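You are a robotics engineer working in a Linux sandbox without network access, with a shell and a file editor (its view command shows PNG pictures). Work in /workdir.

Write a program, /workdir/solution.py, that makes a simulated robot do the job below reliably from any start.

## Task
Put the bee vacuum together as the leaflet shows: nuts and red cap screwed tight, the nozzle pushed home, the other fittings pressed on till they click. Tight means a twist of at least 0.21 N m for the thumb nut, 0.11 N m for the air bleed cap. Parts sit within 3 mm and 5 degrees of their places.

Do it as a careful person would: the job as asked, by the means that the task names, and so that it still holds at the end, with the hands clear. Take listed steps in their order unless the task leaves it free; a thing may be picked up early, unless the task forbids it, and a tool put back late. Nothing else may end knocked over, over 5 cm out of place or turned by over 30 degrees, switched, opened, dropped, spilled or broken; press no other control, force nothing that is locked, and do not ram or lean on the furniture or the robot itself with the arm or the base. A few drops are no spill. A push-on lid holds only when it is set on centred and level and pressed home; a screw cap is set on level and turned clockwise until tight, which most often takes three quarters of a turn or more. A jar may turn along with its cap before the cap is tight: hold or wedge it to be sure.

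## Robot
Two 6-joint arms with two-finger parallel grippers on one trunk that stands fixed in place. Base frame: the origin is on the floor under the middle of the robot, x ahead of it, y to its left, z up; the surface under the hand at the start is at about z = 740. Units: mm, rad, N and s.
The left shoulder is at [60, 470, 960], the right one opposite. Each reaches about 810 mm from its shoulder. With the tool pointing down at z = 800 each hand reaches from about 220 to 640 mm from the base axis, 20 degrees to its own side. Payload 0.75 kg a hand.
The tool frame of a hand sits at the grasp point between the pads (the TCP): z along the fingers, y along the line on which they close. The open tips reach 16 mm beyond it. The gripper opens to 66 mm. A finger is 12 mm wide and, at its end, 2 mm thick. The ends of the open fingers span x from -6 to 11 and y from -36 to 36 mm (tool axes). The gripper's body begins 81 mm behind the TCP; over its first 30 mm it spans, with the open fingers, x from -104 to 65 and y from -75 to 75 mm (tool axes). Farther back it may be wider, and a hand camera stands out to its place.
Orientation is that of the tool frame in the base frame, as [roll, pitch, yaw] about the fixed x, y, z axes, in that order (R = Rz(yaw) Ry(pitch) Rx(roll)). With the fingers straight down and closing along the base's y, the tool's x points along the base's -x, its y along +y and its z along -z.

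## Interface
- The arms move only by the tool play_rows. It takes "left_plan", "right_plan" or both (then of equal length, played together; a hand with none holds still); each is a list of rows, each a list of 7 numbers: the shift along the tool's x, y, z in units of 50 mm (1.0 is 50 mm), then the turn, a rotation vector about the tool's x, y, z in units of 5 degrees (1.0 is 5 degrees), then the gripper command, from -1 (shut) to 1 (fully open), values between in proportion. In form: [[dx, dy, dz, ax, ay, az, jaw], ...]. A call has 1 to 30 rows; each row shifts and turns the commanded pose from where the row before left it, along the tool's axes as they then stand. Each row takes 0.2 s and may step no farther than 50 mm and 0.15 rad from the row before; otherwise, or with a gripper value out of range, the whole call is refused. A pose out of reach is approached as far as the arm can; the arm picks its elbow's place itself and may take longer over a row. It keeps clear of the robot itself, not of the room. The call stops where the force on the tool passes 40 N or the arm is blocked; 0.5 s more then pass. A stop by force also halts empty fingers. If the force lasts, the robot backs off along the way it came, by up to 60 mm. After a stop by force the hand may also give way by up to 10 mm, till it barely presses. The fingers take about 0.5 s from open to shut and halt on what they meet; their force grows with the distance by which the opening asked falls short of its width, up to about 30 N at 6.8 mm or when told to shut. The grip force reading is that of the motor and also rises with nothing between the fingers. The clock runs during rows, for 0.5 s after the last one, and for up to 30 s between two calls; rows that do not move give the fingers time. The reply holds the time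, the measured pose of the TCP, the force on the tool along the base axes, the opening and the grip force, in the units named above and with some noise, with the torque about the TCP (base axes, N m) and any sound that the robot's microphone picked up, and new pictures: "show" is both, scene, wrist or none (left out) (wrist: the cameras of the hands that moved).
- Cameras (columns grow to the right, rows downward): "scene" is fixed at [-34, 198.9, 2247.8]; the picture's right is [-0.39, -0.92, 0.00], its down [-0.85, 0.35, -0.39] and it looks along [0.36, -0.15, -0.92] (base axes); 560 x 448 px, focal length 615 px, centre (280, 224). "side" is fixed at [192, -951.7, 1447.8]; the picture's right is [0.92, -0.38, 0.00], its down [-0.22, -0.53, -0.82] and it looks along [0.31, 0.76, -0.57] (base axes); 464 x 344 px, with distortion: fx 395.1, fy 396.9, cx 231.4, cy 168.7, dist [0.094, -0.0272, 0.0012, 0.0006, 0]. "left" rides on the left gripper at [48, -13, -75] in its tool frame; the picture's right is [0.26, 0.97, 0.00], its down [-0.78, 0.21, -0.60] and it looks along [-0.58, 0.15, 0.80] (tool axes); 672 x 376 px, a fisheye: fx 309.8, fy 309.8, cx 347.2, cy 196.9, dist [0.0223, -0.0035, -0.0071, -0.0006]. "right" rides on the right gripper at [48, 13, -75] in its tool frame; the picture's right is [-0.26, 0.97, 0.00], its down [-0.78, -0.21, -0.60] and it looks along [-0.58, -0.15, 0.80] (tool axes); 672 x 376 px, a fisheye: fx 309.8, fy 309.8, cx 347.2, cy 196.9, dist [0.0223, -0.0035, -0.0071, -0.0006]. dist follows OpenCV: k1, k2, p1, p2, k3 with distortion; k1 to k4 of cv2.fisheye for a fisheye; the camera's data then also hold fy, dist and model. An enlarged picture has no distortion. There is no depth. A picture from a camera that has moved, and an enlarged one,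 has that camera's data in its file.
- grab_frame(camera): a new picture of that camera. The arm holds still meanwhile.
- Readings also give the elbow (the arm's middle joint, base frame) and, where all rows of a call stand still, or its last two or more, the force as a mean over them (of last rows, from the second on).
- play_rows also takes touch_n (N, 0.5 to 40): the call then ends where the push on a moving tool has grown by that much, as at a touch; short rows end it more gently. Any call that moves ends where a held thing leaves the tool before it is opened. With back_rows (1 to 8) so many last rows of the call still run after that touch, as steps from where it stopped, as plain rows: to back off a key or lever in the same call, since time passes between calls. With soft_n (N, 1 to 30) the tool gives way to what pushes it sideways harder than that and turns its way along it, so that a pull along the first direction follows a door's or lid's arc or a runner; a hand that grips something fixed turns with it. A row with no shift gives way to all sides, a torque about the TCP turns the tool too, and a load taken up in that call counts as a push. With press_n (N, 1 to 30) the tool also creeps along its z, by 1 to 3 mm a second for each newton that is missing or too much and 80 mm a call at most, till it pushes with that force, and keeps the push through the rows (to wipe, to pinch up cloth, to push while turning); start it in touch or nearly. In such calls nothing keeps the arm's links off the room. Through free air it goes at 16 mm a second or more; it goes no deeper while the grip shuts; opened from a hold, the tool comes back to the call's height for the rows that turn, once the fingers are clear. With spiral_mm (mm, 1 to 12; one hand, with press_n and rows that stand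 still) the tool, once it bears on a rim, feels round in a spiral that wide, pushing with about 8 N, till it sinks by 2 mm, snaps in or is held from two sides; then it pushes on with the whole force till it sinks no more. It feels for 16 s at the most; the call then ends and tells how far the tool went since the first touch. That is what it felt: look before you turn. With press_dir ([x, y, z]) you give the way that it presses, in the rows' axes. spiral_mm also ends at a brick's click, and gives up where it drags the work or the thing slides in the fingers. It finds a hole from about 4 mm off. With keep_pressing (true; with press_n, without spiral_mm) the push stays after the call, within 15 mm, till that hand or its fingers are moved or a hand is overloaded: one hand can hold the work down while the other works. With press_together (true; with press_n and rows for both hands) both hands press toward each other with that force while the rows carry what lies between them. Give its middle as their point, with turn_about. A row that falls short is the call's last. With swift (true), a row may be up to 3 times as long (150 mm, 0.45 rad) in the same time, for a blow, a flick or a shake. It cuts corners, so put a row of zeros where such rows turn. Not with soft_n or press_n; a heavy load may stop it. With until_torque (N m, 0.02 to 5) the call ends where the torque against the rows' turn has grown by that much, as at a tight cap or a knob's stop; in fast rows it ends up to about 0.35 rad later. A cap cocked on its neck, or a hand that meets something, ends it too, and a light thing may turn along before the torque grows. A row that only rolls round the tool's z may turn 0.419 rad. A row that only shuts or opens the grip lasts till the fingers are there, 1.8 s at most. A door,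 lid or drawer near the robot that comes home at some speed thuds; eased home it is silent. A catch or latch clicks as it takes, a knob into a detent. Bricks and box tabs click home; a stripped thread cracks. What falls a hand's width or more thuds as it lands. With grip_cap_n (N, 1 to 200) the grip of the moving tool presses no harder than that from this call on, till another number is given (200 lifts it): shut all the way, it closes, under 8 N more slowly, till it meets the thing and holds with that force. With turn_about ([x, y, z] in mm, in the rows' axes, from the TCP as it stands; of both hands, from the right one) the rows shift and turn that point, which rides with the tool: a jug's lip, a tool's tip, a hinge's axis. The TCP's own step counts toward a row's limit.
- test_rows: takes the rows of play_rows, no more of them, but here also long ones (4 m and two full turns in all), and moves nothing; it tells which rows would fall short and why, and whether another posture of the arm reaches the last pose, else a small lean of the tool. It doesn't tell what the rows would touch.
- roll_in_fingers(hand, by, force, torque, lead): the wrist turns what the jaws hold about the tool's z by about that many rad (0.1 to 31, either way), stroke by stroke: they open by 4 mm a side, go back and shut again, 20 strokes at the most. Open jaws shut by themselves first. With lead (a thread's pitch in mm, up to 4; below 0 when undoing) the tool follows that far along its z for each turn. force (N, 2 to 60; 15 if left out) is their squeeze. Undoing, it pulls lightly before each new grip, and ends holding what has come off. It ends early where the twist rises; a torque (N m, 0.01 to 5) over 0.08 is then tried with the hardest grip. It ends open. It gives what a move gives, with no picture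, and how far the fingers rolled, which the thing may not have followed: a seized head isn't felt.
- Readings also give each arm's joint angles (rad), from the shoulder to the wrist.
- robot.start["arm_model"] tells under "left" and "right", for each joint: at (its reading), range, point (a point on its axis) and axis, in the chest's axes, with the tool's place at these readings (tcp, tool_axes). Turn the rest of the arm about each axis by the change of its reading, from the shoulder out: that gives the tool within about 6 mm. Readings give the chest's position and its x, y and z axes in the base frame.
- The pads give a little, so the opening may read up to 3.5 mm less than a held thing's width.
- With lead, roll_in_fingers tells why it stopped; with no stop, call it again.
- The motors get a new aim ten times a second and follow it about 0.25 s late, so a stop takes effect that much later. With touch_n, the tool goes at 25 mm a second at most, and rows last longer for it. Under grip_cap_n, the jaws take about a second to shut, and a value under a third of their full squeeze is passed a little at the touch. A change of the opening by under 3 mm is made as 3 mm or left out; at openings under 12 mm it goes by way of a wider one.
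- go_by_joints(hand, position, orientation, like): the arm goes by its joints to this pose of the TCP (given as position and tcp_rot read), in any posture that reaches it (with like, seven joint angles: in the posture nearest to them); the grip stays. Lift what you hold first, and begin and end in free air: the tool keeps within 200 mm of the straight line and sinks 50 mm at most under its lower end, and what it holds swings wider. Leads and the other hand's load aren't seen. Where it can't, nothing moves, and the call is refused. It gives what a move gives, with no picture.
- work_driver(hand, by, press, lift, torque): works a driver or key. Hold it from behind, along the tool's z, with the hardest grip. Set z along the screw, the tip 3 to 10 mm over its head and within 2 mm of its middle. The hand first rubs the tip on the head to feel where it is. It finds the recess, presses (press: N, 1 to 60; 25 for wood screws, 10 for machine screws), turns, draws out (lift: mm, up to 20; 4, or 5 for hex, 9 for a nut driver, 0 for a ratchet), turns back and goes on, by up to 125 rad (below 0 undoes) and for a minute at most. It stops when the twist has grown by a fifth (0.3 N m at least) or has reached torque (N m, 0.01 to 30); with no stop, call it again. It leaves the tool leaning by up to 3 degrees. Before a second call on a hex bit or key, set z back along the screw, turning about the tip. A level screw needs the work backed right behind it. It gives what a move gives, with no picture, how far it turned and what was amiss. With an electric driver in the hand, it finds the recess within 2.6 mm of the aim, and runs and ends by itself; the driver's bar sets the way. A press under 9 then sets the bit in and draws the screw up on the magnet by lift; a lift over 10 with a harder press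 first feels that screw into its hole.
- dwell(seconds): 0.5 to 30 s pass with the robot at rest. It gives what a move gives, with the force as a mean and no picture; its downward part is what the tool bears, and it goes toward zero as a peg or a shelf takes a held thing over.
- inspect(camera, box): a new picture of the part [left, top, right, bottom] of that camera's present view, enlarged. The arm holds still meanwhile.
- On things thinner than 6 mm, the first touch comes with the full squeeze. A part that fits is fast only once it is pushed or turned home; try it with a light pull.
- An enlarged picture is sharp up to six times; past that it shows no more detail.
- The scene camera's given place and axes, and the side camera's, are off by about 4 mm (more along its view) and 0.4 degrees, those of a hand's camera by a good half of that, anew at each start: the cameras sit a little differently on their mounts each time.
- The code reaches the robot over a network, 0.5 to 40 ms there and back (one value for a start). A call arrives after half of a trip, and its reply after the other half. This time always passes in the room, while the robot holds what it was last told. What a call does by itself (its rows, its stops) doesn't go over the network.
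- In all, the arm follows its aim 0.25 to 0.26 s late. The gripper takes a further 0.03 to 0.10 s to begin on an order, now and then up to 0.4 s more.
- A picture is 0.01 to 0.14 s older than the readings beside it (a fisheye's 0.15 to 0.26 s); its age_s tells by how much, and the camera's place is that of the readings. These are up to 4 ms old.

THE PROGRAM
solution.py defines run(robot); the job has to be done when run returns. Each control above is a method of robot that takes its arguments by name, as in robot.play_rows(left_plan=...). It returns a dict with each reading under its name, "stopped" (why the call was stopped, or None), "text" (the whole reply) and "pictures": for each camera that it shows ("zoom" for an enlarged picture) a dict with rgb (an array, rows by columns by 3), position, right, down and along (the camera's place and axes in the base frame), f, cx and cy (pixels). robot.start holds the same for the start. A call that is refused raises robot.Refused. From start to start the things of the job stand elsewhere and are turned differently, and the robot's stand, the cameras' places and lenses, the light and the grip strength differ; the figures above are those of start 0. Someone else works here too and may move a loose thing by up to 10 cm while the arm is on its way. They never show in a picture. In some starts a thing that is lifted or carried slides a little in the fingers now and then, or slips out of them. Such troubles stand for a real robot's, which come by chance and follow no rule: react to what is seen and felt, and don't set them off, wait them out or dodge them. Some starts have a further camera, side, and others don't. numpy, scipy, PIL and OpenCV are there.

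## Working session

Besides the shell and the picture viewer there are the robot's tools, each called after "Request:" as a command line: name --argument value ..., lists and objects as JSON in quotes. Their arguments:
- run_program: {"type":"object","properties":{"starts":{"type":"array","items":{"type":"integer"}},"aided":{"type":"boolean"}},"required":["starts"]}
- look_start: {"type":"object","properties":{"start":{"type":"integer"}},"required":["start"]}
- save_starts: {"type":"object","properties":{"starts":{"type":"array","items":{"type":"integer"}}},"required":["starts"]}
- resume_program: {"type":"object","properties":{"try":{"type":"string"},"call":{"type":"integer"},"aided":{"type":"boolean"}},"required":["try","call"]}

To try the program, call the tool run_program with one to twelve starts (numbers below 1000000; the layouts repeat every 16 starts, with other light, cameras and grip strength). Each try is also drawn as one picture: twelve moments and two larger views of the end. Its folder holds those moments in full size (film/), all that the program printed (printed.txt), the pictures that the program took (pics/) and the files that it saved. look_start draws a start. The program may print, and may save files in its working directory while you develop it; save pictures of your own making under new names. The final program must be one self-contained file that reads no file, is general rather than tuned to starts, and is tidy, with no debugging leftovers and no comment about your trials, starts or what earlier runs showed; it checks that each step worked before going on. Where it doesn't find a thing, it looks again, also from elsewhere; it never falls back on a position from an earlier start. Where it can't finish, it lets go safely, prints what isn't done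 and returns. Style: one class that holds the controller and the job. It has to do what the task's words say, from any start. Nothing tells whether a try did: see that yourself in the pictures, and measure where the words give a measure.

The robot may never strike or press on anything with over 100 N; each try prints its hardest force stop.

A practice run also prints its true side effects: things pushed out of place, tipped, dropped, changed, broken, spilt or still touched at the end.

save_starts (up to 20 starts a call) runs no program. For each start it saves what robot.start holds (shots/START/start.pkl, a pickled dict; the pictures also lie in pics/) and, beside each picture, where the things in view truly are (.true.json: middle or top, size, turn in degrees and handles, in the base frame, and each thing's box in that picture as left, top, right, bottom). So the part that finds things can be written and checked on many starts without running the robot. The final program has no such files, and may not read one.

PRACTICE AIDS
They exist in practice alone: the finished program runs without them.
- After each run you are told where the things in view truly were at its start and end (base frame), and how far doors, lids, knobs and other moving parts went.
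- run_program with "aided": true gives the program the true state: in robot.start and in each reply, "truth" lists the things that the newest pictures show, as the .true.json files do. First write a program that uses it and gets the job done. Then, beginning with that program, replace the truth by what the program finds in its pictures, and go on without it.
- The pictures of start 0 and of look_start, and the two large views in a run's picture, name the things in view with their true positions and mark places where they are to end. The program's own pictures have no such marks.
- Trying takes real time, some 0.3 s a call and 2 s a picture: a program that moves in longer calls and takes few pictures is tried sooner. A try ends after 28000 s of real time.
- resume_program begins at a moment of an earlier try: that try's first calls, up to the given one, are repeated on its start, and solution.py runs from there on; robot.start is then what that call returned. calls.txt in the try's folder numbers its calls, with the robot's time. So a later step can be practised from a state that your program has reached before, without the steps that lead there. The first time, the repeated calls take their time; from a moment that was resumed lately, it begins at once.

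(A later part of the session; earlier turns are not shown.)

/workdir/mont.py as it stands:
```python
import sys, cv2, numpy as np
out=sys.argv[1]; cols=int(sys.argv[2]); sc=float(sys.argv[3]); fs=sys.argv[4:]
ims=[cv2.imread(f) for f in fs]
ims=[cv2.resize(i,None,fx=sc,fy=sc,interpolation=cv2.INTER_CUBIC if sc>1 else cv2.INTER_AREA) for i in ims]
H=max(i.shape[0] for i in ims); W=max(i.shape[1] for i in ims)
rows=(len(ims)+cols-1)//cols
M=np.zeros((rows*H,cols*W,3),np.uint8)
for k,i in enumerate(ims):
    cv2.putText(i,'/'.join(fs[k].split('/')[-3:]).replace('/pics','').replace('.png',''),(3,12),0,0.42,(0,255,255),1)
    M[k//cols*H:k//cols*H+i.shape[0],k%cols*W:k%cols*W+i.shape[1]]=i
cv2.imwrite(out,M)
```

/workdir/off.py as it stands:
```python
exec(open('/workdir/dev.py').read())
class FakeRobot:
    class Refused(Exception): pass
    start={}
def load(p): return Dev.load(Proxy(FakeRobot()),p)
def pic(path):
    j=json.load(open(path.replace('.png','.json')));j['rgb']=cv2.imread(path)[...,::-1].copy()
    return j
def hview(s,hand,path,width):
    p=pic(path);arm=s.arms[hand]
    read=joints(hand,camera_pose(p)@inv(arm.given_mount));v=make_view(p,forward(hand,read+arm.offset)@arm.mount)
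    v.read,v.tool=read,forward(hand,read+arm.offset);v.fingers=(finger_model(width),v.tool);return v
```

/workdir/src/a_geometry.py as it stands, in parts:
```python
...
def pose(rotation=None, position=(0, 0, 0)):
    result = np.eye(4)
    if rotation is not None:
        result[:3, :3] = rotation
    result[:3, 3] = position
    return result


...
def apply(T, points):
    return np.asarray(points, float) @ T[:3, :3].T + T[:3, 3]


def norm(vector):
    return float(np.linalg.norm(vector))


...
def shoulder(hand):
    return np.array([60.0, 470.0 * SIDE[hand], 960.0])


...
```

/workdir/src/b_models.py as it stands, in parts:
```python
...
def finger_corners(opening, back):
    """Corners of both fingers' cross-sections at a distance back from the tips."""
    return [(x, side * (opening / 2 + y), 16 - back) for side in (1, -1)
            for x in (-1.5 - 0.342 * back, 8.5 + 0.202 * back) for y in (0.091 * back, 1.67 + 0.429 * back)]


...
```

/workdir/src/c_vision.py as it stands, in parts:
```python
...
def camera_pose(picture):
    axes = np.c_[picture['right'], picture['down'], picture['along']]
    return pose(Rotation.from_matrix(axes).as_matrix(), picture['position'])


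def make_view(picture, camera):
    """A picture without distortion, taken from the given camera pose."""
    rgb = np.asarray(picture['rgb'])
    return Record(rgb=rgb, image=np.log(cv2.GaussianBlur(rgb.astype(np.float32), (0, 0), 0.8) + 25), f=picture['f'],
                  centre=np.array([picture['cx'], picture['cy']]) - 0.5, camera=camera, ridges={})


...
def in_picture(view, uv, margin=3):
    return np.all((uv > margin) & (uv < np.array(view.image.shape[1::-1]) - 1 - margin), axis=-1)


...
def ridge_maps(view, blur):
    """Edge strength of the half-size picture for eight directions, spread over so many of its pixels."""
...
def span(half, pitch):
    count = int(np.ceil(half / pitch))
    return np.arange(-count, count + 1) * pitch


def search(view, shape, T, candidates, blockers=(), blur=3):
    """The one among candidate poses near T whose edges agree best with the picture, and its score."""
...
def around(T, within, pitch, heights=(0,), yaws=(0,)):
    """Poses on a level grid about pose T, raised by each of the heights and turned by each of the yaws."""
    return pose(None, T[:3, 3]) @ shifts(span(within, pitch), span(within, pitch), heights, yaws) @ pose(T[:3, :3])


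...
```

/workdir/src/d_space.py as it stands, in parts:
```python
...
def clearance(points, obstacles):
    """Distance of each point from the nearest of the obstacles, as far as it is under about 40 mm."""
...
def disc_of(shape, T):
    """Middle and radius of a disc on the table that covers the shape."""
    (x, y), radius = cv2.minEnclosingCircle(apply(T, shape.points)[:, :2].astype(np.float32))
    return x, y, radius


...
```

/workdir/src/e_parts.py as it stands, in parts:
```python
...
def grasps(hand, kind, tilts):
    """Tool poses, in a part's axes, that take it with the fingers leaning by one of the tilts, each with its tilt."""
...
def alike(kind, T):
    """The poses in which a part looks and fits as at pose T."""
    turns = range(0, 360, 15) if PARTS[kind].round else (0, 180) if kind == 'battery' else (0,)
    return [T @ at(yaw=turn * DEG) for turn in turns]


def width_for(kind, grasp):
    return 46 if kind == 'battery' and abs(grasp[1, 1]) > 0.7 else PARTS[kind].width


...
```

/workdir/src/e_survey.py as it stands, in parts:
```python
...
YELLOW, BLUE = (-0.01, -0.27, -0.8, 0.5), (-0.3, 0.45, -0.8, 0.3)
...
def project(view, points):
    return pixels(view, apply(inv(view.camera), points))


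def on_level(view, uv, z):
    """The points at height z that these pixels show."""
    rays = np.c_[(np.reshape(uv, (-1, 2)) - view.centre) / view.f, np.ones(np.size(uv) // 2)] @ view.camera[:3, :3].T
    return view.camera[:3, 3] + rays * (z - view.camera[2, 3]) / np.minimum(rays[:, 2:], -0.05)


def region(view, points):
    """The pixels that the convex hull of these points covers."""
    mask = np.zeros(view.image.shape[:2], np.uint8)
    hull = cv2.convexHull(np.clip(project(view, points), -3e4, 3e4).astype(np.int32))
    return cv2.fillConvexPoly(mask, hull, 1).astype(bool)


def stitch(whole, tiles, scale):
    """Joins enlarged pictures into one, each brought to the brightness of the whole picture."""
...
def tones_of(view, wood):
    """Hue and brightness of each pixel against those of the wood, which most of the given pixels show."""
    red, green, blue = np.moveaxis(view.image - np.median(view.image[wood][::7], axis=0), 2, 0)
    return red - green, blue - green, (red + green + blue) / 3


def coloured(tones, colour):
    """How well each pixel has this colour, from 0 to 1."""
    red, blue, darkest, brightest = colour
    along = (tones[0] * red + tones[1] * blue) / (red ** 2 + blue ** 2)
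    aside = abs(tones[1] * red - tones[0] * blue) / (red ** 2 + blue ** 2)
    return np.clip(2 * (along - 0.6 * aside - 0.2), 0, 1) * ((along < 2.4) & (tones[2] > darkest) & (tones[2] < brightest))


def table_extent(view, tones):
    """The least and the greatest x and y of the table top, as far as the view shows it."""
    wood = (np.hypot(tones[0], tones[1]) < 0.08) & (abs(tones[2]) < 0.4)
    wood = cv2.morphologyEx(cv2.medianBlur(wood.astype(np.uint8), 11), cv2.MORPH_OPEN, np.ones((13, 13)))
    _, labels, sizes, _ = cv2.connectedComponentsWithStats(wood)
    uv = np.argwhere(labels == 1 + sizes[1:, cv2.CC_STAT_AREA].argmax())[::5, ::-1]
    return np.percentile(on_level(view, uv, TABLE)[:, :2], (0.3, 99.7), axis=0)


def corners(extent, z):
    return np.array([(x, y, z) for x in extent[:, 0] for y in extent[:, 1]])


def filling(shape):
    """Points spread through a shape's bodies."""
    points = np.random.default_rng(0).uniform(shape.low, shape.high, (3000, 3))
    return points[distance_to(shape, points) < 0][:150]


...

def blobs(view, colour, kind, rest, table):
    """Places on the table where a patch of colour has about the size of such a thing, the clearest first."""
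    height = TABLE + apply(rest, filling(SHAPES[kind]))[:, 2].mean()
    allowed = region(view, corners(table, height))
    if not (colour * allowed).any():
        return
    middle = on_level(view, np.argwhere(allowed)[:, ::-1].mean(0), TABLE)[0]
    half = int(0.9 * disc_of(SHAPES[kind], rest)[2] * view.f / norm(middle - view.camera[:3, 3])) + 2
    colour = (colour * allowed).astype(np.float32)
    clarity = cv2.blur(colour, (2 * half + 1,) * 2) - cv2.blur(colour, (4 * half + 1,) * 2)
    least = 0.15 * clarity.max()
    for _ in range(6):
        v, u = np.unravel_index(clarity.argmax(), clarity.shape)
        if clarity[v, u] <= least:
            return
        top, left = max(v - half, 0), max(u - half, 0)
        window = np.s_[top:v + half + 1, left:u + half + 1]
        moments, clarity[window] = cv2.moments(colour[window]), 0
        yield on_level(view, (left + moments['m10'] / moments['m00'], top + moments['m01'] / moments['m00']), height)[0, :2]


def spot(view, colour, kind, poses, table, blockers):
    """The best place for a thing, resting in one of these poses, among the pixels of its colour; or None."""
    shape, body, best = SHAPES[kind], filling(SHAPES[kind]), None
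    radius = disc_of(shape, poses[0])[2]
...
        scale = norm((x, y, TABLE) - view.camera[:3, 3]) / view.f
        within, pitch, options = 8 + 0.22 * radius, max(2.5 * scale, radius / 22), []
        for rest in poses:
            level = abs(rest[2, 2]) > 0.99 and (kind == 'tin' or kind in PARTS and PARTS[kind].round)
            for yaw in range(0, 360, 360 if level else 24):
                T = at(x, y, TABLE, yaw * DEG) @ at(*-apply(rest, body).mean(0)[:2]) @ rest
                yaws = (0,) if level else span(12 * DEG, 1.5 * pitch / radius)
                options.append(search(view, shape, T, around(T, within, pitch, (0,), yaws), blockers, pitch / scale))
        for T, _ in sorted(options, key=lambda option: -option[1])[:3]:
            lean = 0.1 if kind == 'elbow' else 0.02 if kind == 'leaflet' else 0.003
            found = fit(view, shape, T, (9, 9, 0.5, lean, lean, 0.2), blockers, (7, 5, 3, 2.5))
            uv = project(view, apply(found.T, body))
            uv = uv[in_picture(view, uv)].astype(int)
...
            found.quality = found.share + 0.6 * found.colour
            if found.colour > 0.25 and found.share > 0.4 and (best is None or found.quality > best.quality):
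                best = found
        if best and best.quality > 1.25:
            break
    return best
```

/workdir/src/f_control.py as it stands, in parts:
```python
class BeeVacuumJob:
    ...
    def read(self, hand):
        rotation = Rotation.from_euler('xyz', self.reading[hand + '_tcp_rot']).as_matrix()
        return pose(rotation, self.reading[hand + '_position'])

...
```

```bash
cd /workdir && python3 - <<'E'
p='src/e_survey.py';s=open(p).read()
a=s.index('        top, left = max(v - half');b=s.index('def spot')
s=s[:a]+'''        clarity[max(v - half, 0):v + half + 1, max(u - half, 0):u + half + 1] = 0
        for _ in range(3):
            top, left = max(int(v) - wide, 0), max(int(u) - wide, 0)
            moments = cv2.moments(colour[top:int(v) + wide + 1, left:int(u) + wide + 1])
            u, v = left + moments['m10'] / moments['m00'], top + moments['m01'] / moments['m00']
        yield on_level(view, (u, v), height)[0, :2]


'''+s[b:]
s=s.replace("    colour = (colour * allowed).astype(np.float32)\n","    colour, wide = (colour * allowed).astype(np.float32), int(1.35 * half)\n")
s=s.replace("""    wood = cv2.morphologyEx(cv2.medianBlur(wood.astype(np.uint8), 11), cv2.MORPH_OPEN, np.ones((13, 13)))
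""","""    wood = cv2.medianBlur(wood.astype(np.uint8), 11)
    for operation, size in ((cv2.MORPH_OPEN, 5), (cv2.MORPH_CLOSE, 25), (cv2.MORPH_OPEN, 45)):
        wood = cv2.morphologyEx(wood, operation, np.ones((size, size)))
""").replace("< 0.08) & (abs(tones[2]) < 0.4)","< 0.07 + np.clip(tones[2], 0, 0.04)) & (abs(tones[2]) < 0.4)")
open(p,'w').write(s)
E
python3 svtest.py; cat > /tmp/b.py <<'E'
exec(open('/workdir/off.py').read())
FILES=sorted(glob.glob('/workdir/runs/*/surv.pkl'));ims=[]
for i in range(12):
    w,tiles,truth=pickle.load(open(FILES[i],'rb'));p=stitch(w,tiles,3);v=make_view(p,camera_pose(p))
    tones=np.array(tones_of(v,region(v,[(x,y,TABLE) for x in(320,620) for y in(-300,300)])));o=[]
    for t in truth:
        if t['name']=='thumb nut':
            u=project(v,[t['centre']])[0].astype(int);c=coloured(tones,YELLOW)[u[1]-25:u[1]+25,u[0]-25:u[0]+25];T=tones[:,u[1]-25:u[1]+25,u[0]-25:u[0]+25].reshape(3,-1)
            k=np.argsort(-np.hypot(T[0],T[1]))[:400];o.append((np.median(T[:,k],1).round(2),int(c.sum())))
    print(i,*o)
E
python3 /tmp/b.py
```

```text
0 055_start16 5.7s [ 256.  955. -673.  575.] leaflet 0.91/0.81; ring:NONE; tin 0.76/0.87; cage 0.85/0.53 d10; elbow 0.98/1.00 d11 y1
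1 055_start17 13.5s [ 268.  955. -771.  461.] leaflet 1.00/0.40; tin:NONE; cage 0.66/0.59 d5; elbow 0.93/0.56 d7 y1; motor 0.94/0.43 d7; filter 0.81/0.47 d5
2 055_start18 8.9s [ 265.  954. -529.  704.] leaflet 0.95/0.74; tin 0.54/0.46; elbow 0.98/0.99 d3 y1
3 055_start19 5.4s [ 239.  960. -827.  412.] leaflet 1.00/0.83; tin 0.81/0.87; cage 0.84/0.39 d4; elbow 0.95/1.00 d4 y1
4 055_start21 6.0s [ 153.  915. -489.  778.] leaflet 0.88/0.65; tin 0.76/0.75; cage 0.84/0.45 d2; elbow 0.98/0.95 d4 y0
5 055_start22 6.0s [ 182.  866. -637.  603.] leaflet 0.92/0.80; tin 0.67/0.82; cage 0.77/0.44 d12; elbow 0.97/1.00 d14 y1
6 055_start23 5.8s [ 203.  897. -739.  507.] leaflet 0.96/0.82; tin 0.73/0.87; cage 0.90/0.52 d10; elbow 0.97/1.00 d10 y0
7 055_start24 5.7s [ 251.  957. -784.  463.] leaflet 0.89/0.87; tin 0.74/0.88; cage 0.88/0.42 d2; elbow 0.97/1.00 d5 y0
8 055_start25 5.8s [ 217.  907. -474.  759.] leaflet 1.00/0.83; tin 0.77/0.88; cage 0.69/0.47 d4; elbow 0.91/0.96 d7 y180
9 055_start26 5.8s [ 213.  903. -669.  601.] leaflet 1.00/0.77; tin 0.69/0.81; cage 0.90/0.47 d4; elbow 0.95/0.98 d15 y7
10 055_start27 4.7s [ 271.  969. -578.  665.] leaflet 0.95/0.77; tin 0.83/0.86; cage 0.88/0.41 d11; elbow 0.98/0.98 d10 y0; nut:NONE
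11 055_start29 5.8s [ 205.  900. -695.  555.] leaflet 0.95/0.83; tin 0.75/0.88; cage 0.87/0.46 d7; elbow 0.98/1.00 d11 y177
0 (array([-0.03, -0.38,  0.03], dtype=float32), 745) (array([-0.01, -0.39,  0.01], dtype=float32), 745) (array([-0.04, -0.37,  0.03], dtype=float32), 736)
1 (array([ 0. , -0.3, -0.1], dtype=float32), 926) (array([-0.  , -0.32, -0.11], dtype=float32), 973) (array([ 0.  , -0.34, -0.11], dtype=float32), 1017)
2 (array([ 0.03, -0.41,  0.06], dtype=float32), 1040) (array([ 0.04, -0.42,  0.06], dtype=float32), 1105) (array([ 0.07, -0.45,  0.03], dtype=float32), 907)
3 (array([-0.14, -0.32,  0.06], dtype=float32), 777) (array([-0.14, -0.39,  0.04], dtype=float32), 872) (array([-0.13, -0.4 ,  0.03], dtype=float32), 899)
4 (array([ 0.12, -0.46, -0.06], dtype=float32), 791) (array([ 0.12, -0.41, -0.17], dtype=float32), 730) (array([-0.04, -0.43,  0.14], dtype=float32), 992)
5 (array([-0.06, -0.32,  0.01], dtype=float32), 787) (array([-0.01, -0.39,  0.06], dtype=float32), 870) (array([-0.01, -0.38,  0.07], dtype=float32), 853)
6 (array([-0.05, -0.41,  0.07], dtype=float32), 1016) (array([-0.01, -0.45,  0.03], dtype=float32), 978) (array([ 0.09, -0.47, -0.08], dtype=float32), 961)
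7 (array([-0.05, -0.37,  0.09], dtype=float32), 981) (array([-0.05, -0.29,  0.11], dtype=float32), 1032) (array([ 0.02, -0.47,  0.01], dtype=float32), 937)
8 (array([-0.  , -0.37, -0.04], dtype=float32), 985) (array([-0.07, -0.3 ,  0.06], dtype=float32), 1225) (array([-0.07, -0.26,  0.09], dtype=float32), 838)
9 (array([ 0.03, -0.43,  0.13], dtype=float32), 860) (array([ 0.01, -0.4 ,  0.15], dtype=float32), 896) (array([ 0.02, -0.42,  0.14], dtype=float32), 893)
10 (array([-0.1 , -0.2 ,  0.14], dtype=float32), 457) (array([ 0.11, -0.46, -0.15], dtype=float32), 591) (array([-0.1 , -0.14,  0.16], dtype=float32), 197)
11 (array([ 0.01, -0.39,  0.04], dtype=float32), 870) (array([ 0.01, -0.39,  0.03], dtype=float32), 1025) (array([ 0.  , -0.39,  0.03], dtype=float32), 1132)
```

```bash
cd /workdir && sed -i 's/half = int(0.9 \* disc_of/half = int(1.1 * disc_of/; s/int(1.35 \* half)/int(1.15 * half)/' src/e_survey.py && python3 - <<'E'
s=open('/workdir/svtest.py').read()
s=s.replace("        e=''\n","        e=''\n        if kind=='elbow': u=project(v,[P.mean(0)])[0].astype(int);cv2.imwrite(f'/workdir/v/el{i}.jpg',cv2.resize(np.hstack([x[u[1]-80:u[1]+80,u[0]-80:u[0]+80,::-1] for x in(v.rgb,im)]),None,fx=2,fy=2))\n")
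open('/workdir/svtest.py','w').write(s)
E
python3 svtest.py | cut -d']' -f2; python3 mont.py v/m.jpg 2 1 v/el8.jpg v/el9.jpg v/el11.jpg v/el1.jpg
```

```text
 leaflet 0.93/0.80; ring 0.44/0.53 d20 BAD; tin 0.75/0.87; cage 0.85/0.53 d10; elbow 0.98/1.00 d11 y1
 leaflet 1.00/0.40; tin:NONE; cage 0.66/0.59 d5; elbow:NONE; motor 0.94/0.42 d7; filter 0.50/0.52 d592 BAD
 leaflet 1.00/0.73; tin 0.57/0.47; elbow 0.98/0.99 d3 y1
 leaflet 1.00/0.83; tin 0.79/0.86; cage 0.84/0.38 d4; elbow 0.95/1.00 d4 y1
 leaflet 0.84/0.70; tin 0.75/0.74; cage 0.85/0.45 d2; elbow 0.98/0.95 d4 y0
 leaflet 0.92/0.80; tin 0.67/0.82; cage 0.75/0.44 d12; elbow 0.97/1.00 d14 y1
 leaflet 0.96/0.82; tin 0.72/0.86; cage 0.89/0.52 d10; elbow 0.97/1.00 d10 y0
 leaflet 0.78/0.84; tin 0.74/0.88; cage 0.88/0.40 d2; elbow 0.97/1.00 d5 y0
 leaflet 0.97/0.83; tin 0.77/0.88; cage 0.68/0.48 d4; elbow 0.91/0.96 d7 y180
 leaflet 1.00/0.77; tin 0.69/0.81; cage 0.91/0.47 d4; elbow 0.95/0.98 d15 y7
 leaflet 0.95/0.77; tin 0.81/0.85; cage 0.85/0.41 d11; elbow 0.98/0.98 d10 y0; nut:NONE
 leaflet 0.89/0.78; tin 0.75/0.88; cage 0.87/0.46 d7; elbow 0.98/1.00 d11 y177[ WARN:0@0.014] global loadsave.cpp:275 findDecoder imread_('v/el1.jpg'): can't open/read file: check file path/integrity
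Traceback (most recent call last):
  File "/workdir/mont.py", line 4, in <module>
    ims=[cv2.resize(i,None,fx=sc,fy=sc,interpolation=cv2.INTER_CUBIC if sc>1 else cv2.INTER_AREA) for i in ims]
         ~~~~~~~~~~^^^^^^^^^^^^^^^^^^^^^^^^^^^^^^^^^^^^^^^^^^^^^^^^^^^^^^^^^^^^^^^^^^^^^^^^^^^^^^
cv2.error: OpenCV(4.12.0) /io/opencv/modules/imgproc/src/resize.cpp:4208: error: (-215:Assertion failed) !ssize.empty() in function 'resize'
```

View /workdir/v/m.jpg

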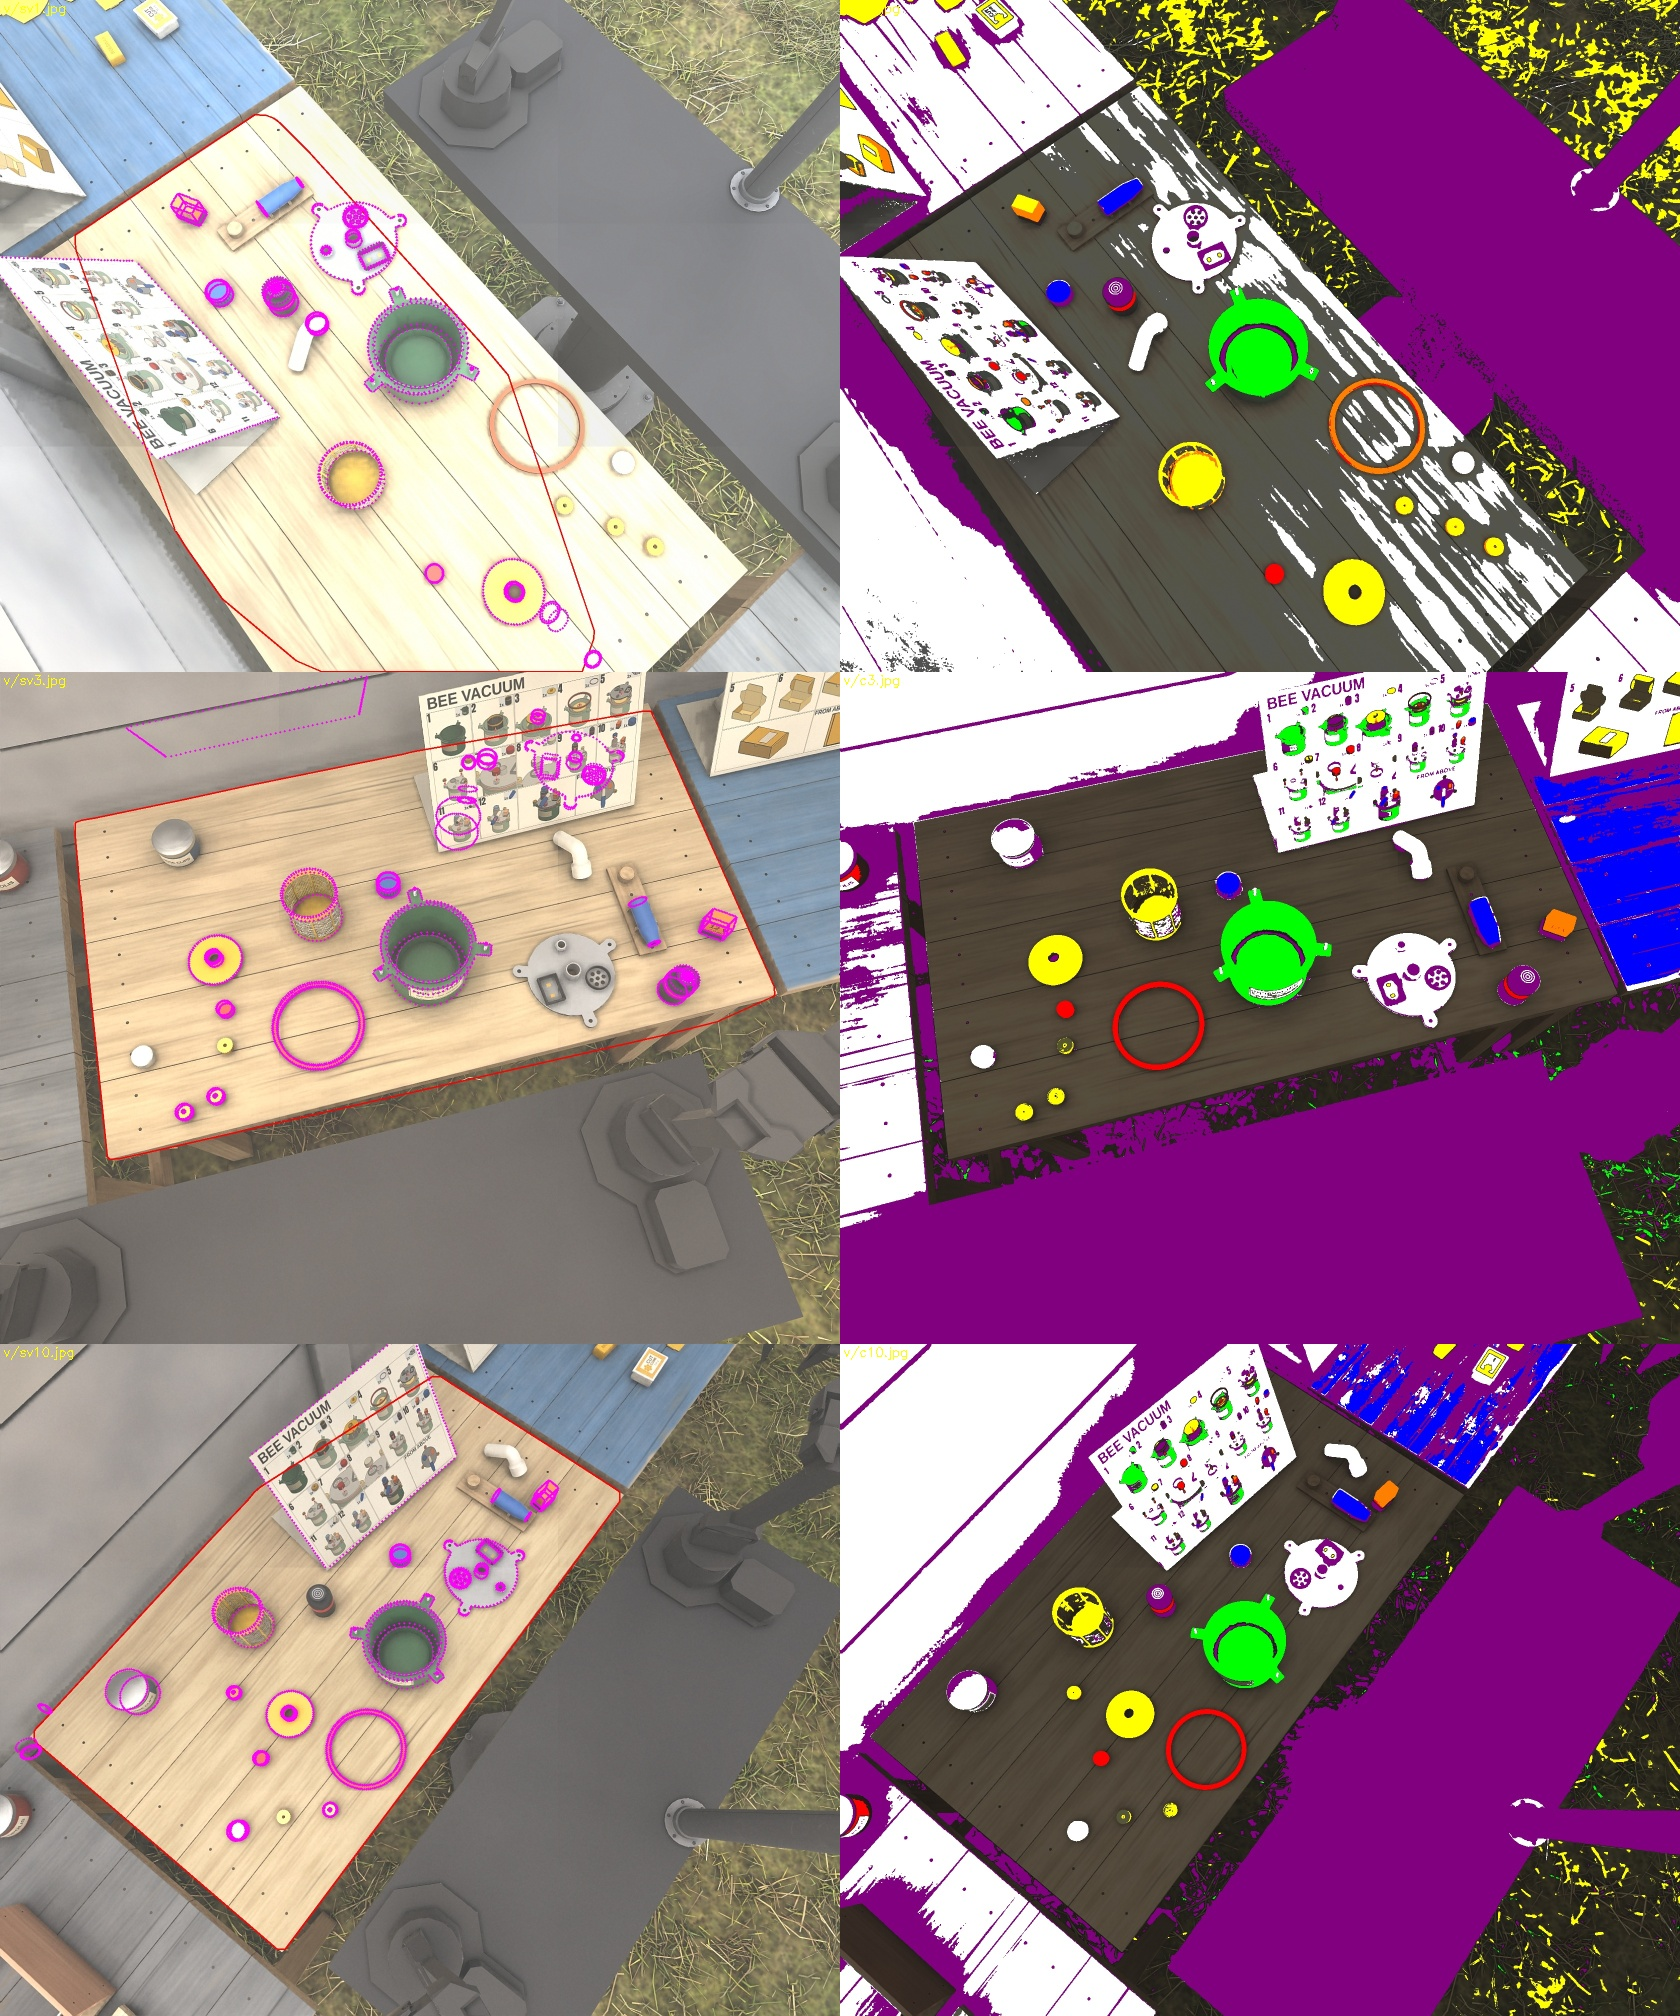

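```bash
cd /workdir && python3 - <<'E'
p='src/e_survey.py';s=open(p).read()
a=s.index('def blobs');
s=s[:a]+'''def blobs(view, colour, kind, rest, table):
    """Places on the table where an outlined patch of colour has about the size of such a thing, the clearest first."""
    height = TABLE + apply(rest, filling(SHAPES[kind]))[:, 2].mean()
    allowed = region(view, corners(table, height))
    if not allowed.any():
        return
    middle = on_level(view, np.argwhere(allowed)[:, ::-1].mean(0), TABLE)[0]
    half = int(disc_of(SHAPES[kind], rest)[2] * view.f / norm(middle - view.camera[:3, 3])) + 2
    colour, wide = (colour * allowed).astype(np.float32), int(1.2 * half)
    ridges = ridge_maps(view, 0)
    outlined = np.min([cv2.blur(m, (wide + 1,) * 2) for m in ridges[::2] + ridges[1::2]], axis=0)
    clarity = cv2.blur(colour, (2 * half + 1,) * 2) - cv2.blur(colour, (4 * half + 1,) * 2)
    clarity *= cv2.resize(outlined, clarity.shape[::-1]) + 0.001
    least = 0.03 * clarity.max() + 1e-6
    for _ in range(8):
        v, u = np.unravel_index(clarity.argmax(), clarity.shape)
        if clarity[v, u] <= least:
            return
        clarity[max(v - half, 0):v + half + 1, max(u - half, 0):u + half + 1] = 0
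        top, left = max(v - wide, 0), max(u - wide, 0)
        moments = cv2.moments(colour[top:v + wide + 1, left:u + wide + 1])
        yield on_level(view, (left + moments['m10'] / moments['m00'], top + moments['m01'] / moments['m00']), height)[0, :2]


def spot(view, colour, kind, poses, table, blockers):
    """The best fit of a thing, resting in one of these poses, among the patches of its colour; or None."""
    shape, body, best = SHAPES[kind], filling(SHAPES[kind]), None
    radius = disc_of(shape, poses[0])[2]
    for x, y in blobs(view, colour, kind, poses[0], table):
        scale = norm((x, y, TABLE) - view.camera[:3, 3]) / view.f
        pitch, options = max(2.5 * scale, radius / 22), []
        for rest in poses:
            level = abs(rest[2, 2]) > 0.99 and (kind == 'tin' or kind in PARTS and PARTS[kind].round)
            within, yaws = (8 + 0.7 * radius, (0,)) if level else (8 + 0.25 * radius, span(12 * DEG, 1.5 * pitch / radius))
            for yaw in range(0, 360, 360 if level else 24):
                T = at(x, y, TABLE, yaw * DEG) @ at(*-apply(rest, body).mean(0)[:2]) @ rest
                options.append(search(view, shape, T, around(T, within, pitch, (0,), yaws), blockers, pitch / scale))
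        for T, _ in sorted(options, key=lambda option: -option[1])[:3]:
            lean = 0.1 if kind == 'elbow' else 0.02 if kind == 'leaflet' else 0.003
            found = fit(view, shape, T, (9, 9, 0.5, lean, lean, 0.2), blockers, (7, 5, 3, 2.5))
            uv = project(view, apply(found.T, body))
            uv = uv[in_picture(view, uv)].astype(int)
            found.colour = colour[uv[:, 1], uv[:, 0]].mean() if len(uv) else 0.0
            found.quality = found.share + 0.6 * found.colour
            if found.colour > 0.25 and found.share > 0.55 and (best is None or found.quality > best.quality):
                best = found
        if best and best.quality > 1.2:
            break
    return best
'''
open(p,'w').write(s)
E
python3 svtest.py | cut -d' ' -f1,3,8-; python3 mont.py v/m.jpg 2 1 v/el8.jpg v/el9.jpg v/el11.jpg v/el1.jpg
```

```text
0 14.6s -673.  575.] leaflet 0.95/0.82; tin 0.76/0.87; cage 0.86/0.52 d10; elbow 0.98/1.00 d11 y1
1 18.6s -771.  461.] leaflet 1.00/0.40; tin:NONE; cage 0.73/0.59 d5; elbow 0.93/0.56 d7 y1; motor 0.94/0.46 d7; filter 0.81/0.47 d5
2 8.4s -529.  704.] leaflet 0.95/0.75; tin:NONE; elbow 0.98/0.99 d3 y1
3 8.9s -827.  412.] leaflet 1.00/0.83; tin 0.79/0.86; cage 0.83/0.38 d4; elbow 0.95/1.00 d4 y1
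4 8.9s -489.  778.] leaflet 0.88/0.65; tin 0.77/0.74; cage 0.85/0.46 d2; elbow 0.98/0.95 d4 y0
5 8.4s -637.  603.] leaflet 0.92/0.80; tin 0.72/0.84; cage 0.81/0.44 d12; elbow 0.97/1.00 d14 y1
6 8.1s -739.  507.] leaflet 0.96/0.82; tin 0.78/0.87; cage 0.90/0.52 d10; elbow 0.97/1.00 d10 y0
7 8.5s -784.  463.] leaflet 0.93/0.80; tin 0.74/0.88; cage 0.90/0.40 d2; elbow 0.97/1.00 d5 y0
8 8.6s -474.  759.] leaflet 1.00/0.83; tin 0.77/0.88; cage 0.67/0.47 d4; elbow 0.91/0.96 d7 y180
9 8.3s -669.  601.] leaflet 1.00/0.77; tin 0.72/0.82; cage 0.92/0.47 d4; elbow 0.96/0.98 d16 y7
10 6.8s -578.  665.] leaflet 0.95/0.77; tin 0.78/0.85; cage 0.86/0.42 d11; elbow 0.98/0.98 d10 y0; nut:NONE
11 8.8s -695.  555.] leaflet 0.93/0.88; tin 0.77/0.88; cage 0.88/0.45 d7; elbow 0.98/1.00 d11 y177
```

View /workdir/v/m.jpg

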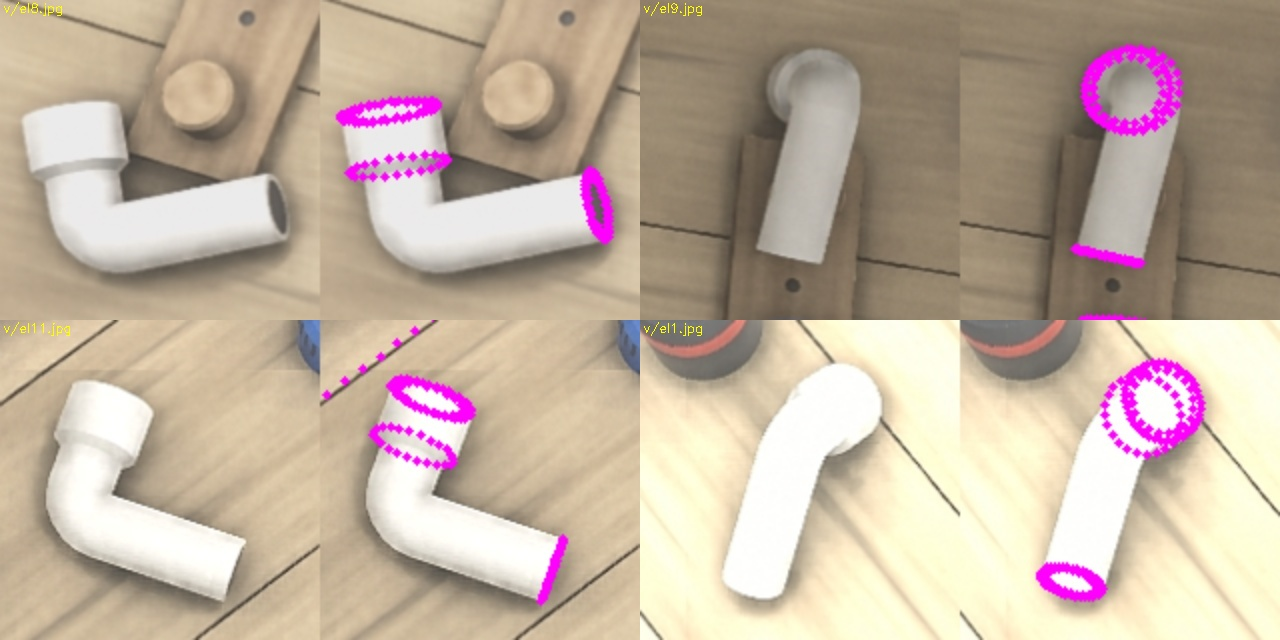

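```bash
cd /workdir && cat > sitemap.py <<'E'
exec(open('/workdir/off.py').read())
def vj(hand,T):
    w=T[:,:3,3]-WRIST_TO_TCP*T[:,:3,2]-shoulder(hand);up,off=norm(UPPER_ARM),np.arctan2(UPPER_ARM[0],UPPER_ARM[2])
    b=np.arccos(np.clip(((w*w).sum(1)-up**2-FOREARM**2)/(2*up*FOREARM),-1,1));wa=np.arctan2(w[:,1],w[:,0])
    l=np.arctan2(np.hypot(w[:,0],w[:,1]),w[:,2])-off-np.arctan2(FOREARM*np.sin(b),up+FOREARM*np.cos(b))
    F=Rotation.from_euler('ZY',np.c_[wa,l+b+off]).as_matrix();R=F.transpose(0,2,1)@T[:,:3,:3]
    return np.c_[wa,l,b+off,np.arctan2(R[:,1,2],R[:,0,2]),np.arccos(np.clip(R[:,2,2],-1,1)),np.arctan2(R[:,2,1],-R[:,2,0])]
XS,YS,YAWS=np.arange(330,451,20),np.arange(-160,221,20),np.arange(-180,180,10)
X,Y,W=np.meshgrid(XS,YS,YAWS*DEG,indexing='ij');C=np.array([at(x,y,TABLE,w) for x,y,w in zip(X.ravel(),Y.ravel(),W.ravel())])
steps=[('plate',None)]+[('nut',l@PLATE_TOP) for l in LUGS]+[(k,None) for k in('cap','filter','motor','battery','muffler','elbow','nozzle')]
obs=[(SHAPES[k],PARTS[k].seat) for k in('can','cage','cage top','ring')];res={}
for n,(k,seat) in enumerate(steps):
    sp=PARTS[k];seat=sp.seat if seat is None else seat
    for h in HANDS:
        best=np.zeros(len(C));bt=np.zeros(len(C));cnt=0
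        for g,tilt in grasps(h,k,sp.tilts):
            for S in alike(k,seat):
                G=S@g;poses=(G,pose(None,(sp.entry+22)*S[:3,2])@G,G@at(z=-45));room=25;op=width_for(k,g)+3
                for P in poses:
                    f=apply(P,[p for back in(0,8,18,30,45,65) for p in finger_corners(op,back)]);b=apply(P,HAND_BODY);room=min(room,3*clearance(f,obs).min(),clearance(b,obs).min())
                if room<4: continue
                cnt+=1;rm=np.full(len(C),float(room));st=np.zeros(len(C))
                for P in poses:
                    q=vj(h,C@P);r=np.minimum(q-JOINT_LOW,JOINT_HIGH-q).min(1);rm=np.minimum(rm,np.where(r<.02,-100,10+200*r))
                    st=np.maximum(st,abs(q[:,3])+.5*abs(q[:,5])+3*np.maximum(0,.6-q[:,4])+5*np.maximum(0,.75-q[:,2]))
                m=np.where(rm<4,0,4+(rm-3)*np.exp(-.5*st));up=m*np.exp(-.01*tilt)>best*np.exp(-.01*bt);bt[up]=tilt;best[up]=m[up]
        res[k+str(n),h]=(best.reshape(X.shape),bt.reshape(X.shape));print(k,h,cnt,best.max().round(1))
    obs.append((SHAPES[k],seat))
pickle.dump((XS,YS,YAWS,res),open('/workdir/sitemap.pkl','wb'))
E
time python3 sitemap.py; cat > /tmp/a.py <<'E'
import pickle,numpy as np,cv2
XS,YS,YAWS,res=pickle.load(open('/workdir/sitemap.pkl','rb'));ks=list(dict.fromkeys(k for k,h in res))
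L={k:res[k,'left'][0] for k in ks};R={k:res[k,'right'][0] for k in ks}
th=[k for k in ks if k[:3] in('nut','cap')]
maps={'threadsL':np.min([L[k] for k in th],0),'threads any':np.min([np.maximum(L[k],R[k]) for k in th],0),'plateR':R['plate0'],'motorR':R['motor6'],'muffR':R['muffler8'],'battR':R['battery7'],'battL':L['battery7'],'filterL':L['filter5'],'elbowR':R['elbow9'],'elbowL':L['elbow9'],'nozzleR':R['nozzle10'],'nozzleL':L['nozzle10']}
maps['ALL']=np.min([maps[k] for k in('threadsL','plateR','motorR','muffR','battR','filterL','elbowR','nozzleR')],0)
maps['ALLany']=np.min([np.maximum(L[k],R[k]) for k in ks],0)
rows=[]
for n,m in maps.items():
    t=[cv2.resize(cv2.applyColorMap(np.clip((m[i]-4)*12,0,255).astype(np.uint8),cv2.COLORMAP_JET)*(m[i]>4)[...,None].astype(np.uint8),None,fx=9,fy=5,interpolation=cv2.INTER_NEAREST) for i in(0,1,2,3,4)]
    r=np.hstack([np.pad(x,((2,2),(3,3),(0,0)),constant_values=255) for x in t]);r=np.pad(r,((0,0),(110,0),(0,0)));cv2.putText(r,n,(2,50),0,.55,(255,255,255),1);rows.append(r)
cv2.imwrite('/workdir/v/m.png',np.vstack(rows))
E
python3 /tmp/a.py
```

```text
plate left 96 26.0
plate right 96 26.0
nut left 24 16.0
nut right 24 16.0
nut left 24 16.0
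nut right 24 16.0
nut left 24 16.0
nut right 24 16.0
cap left 24 15.8
cap right 24 15.8
filter left 72 8.5
filter right 72 8.5
motor left 96 26.0
motor right 96 26.0
battery left 15 26.0
battery right 15 26.0
muffler left 96 21.8
muffler right 96 21.8
elbow left 3 13.9
elbow right 3 11.8
nozzle left 58 17.9
nozzle right 58 17.9
real	0m23.058s
user	0m21.144s
sys	0m0.084s
```

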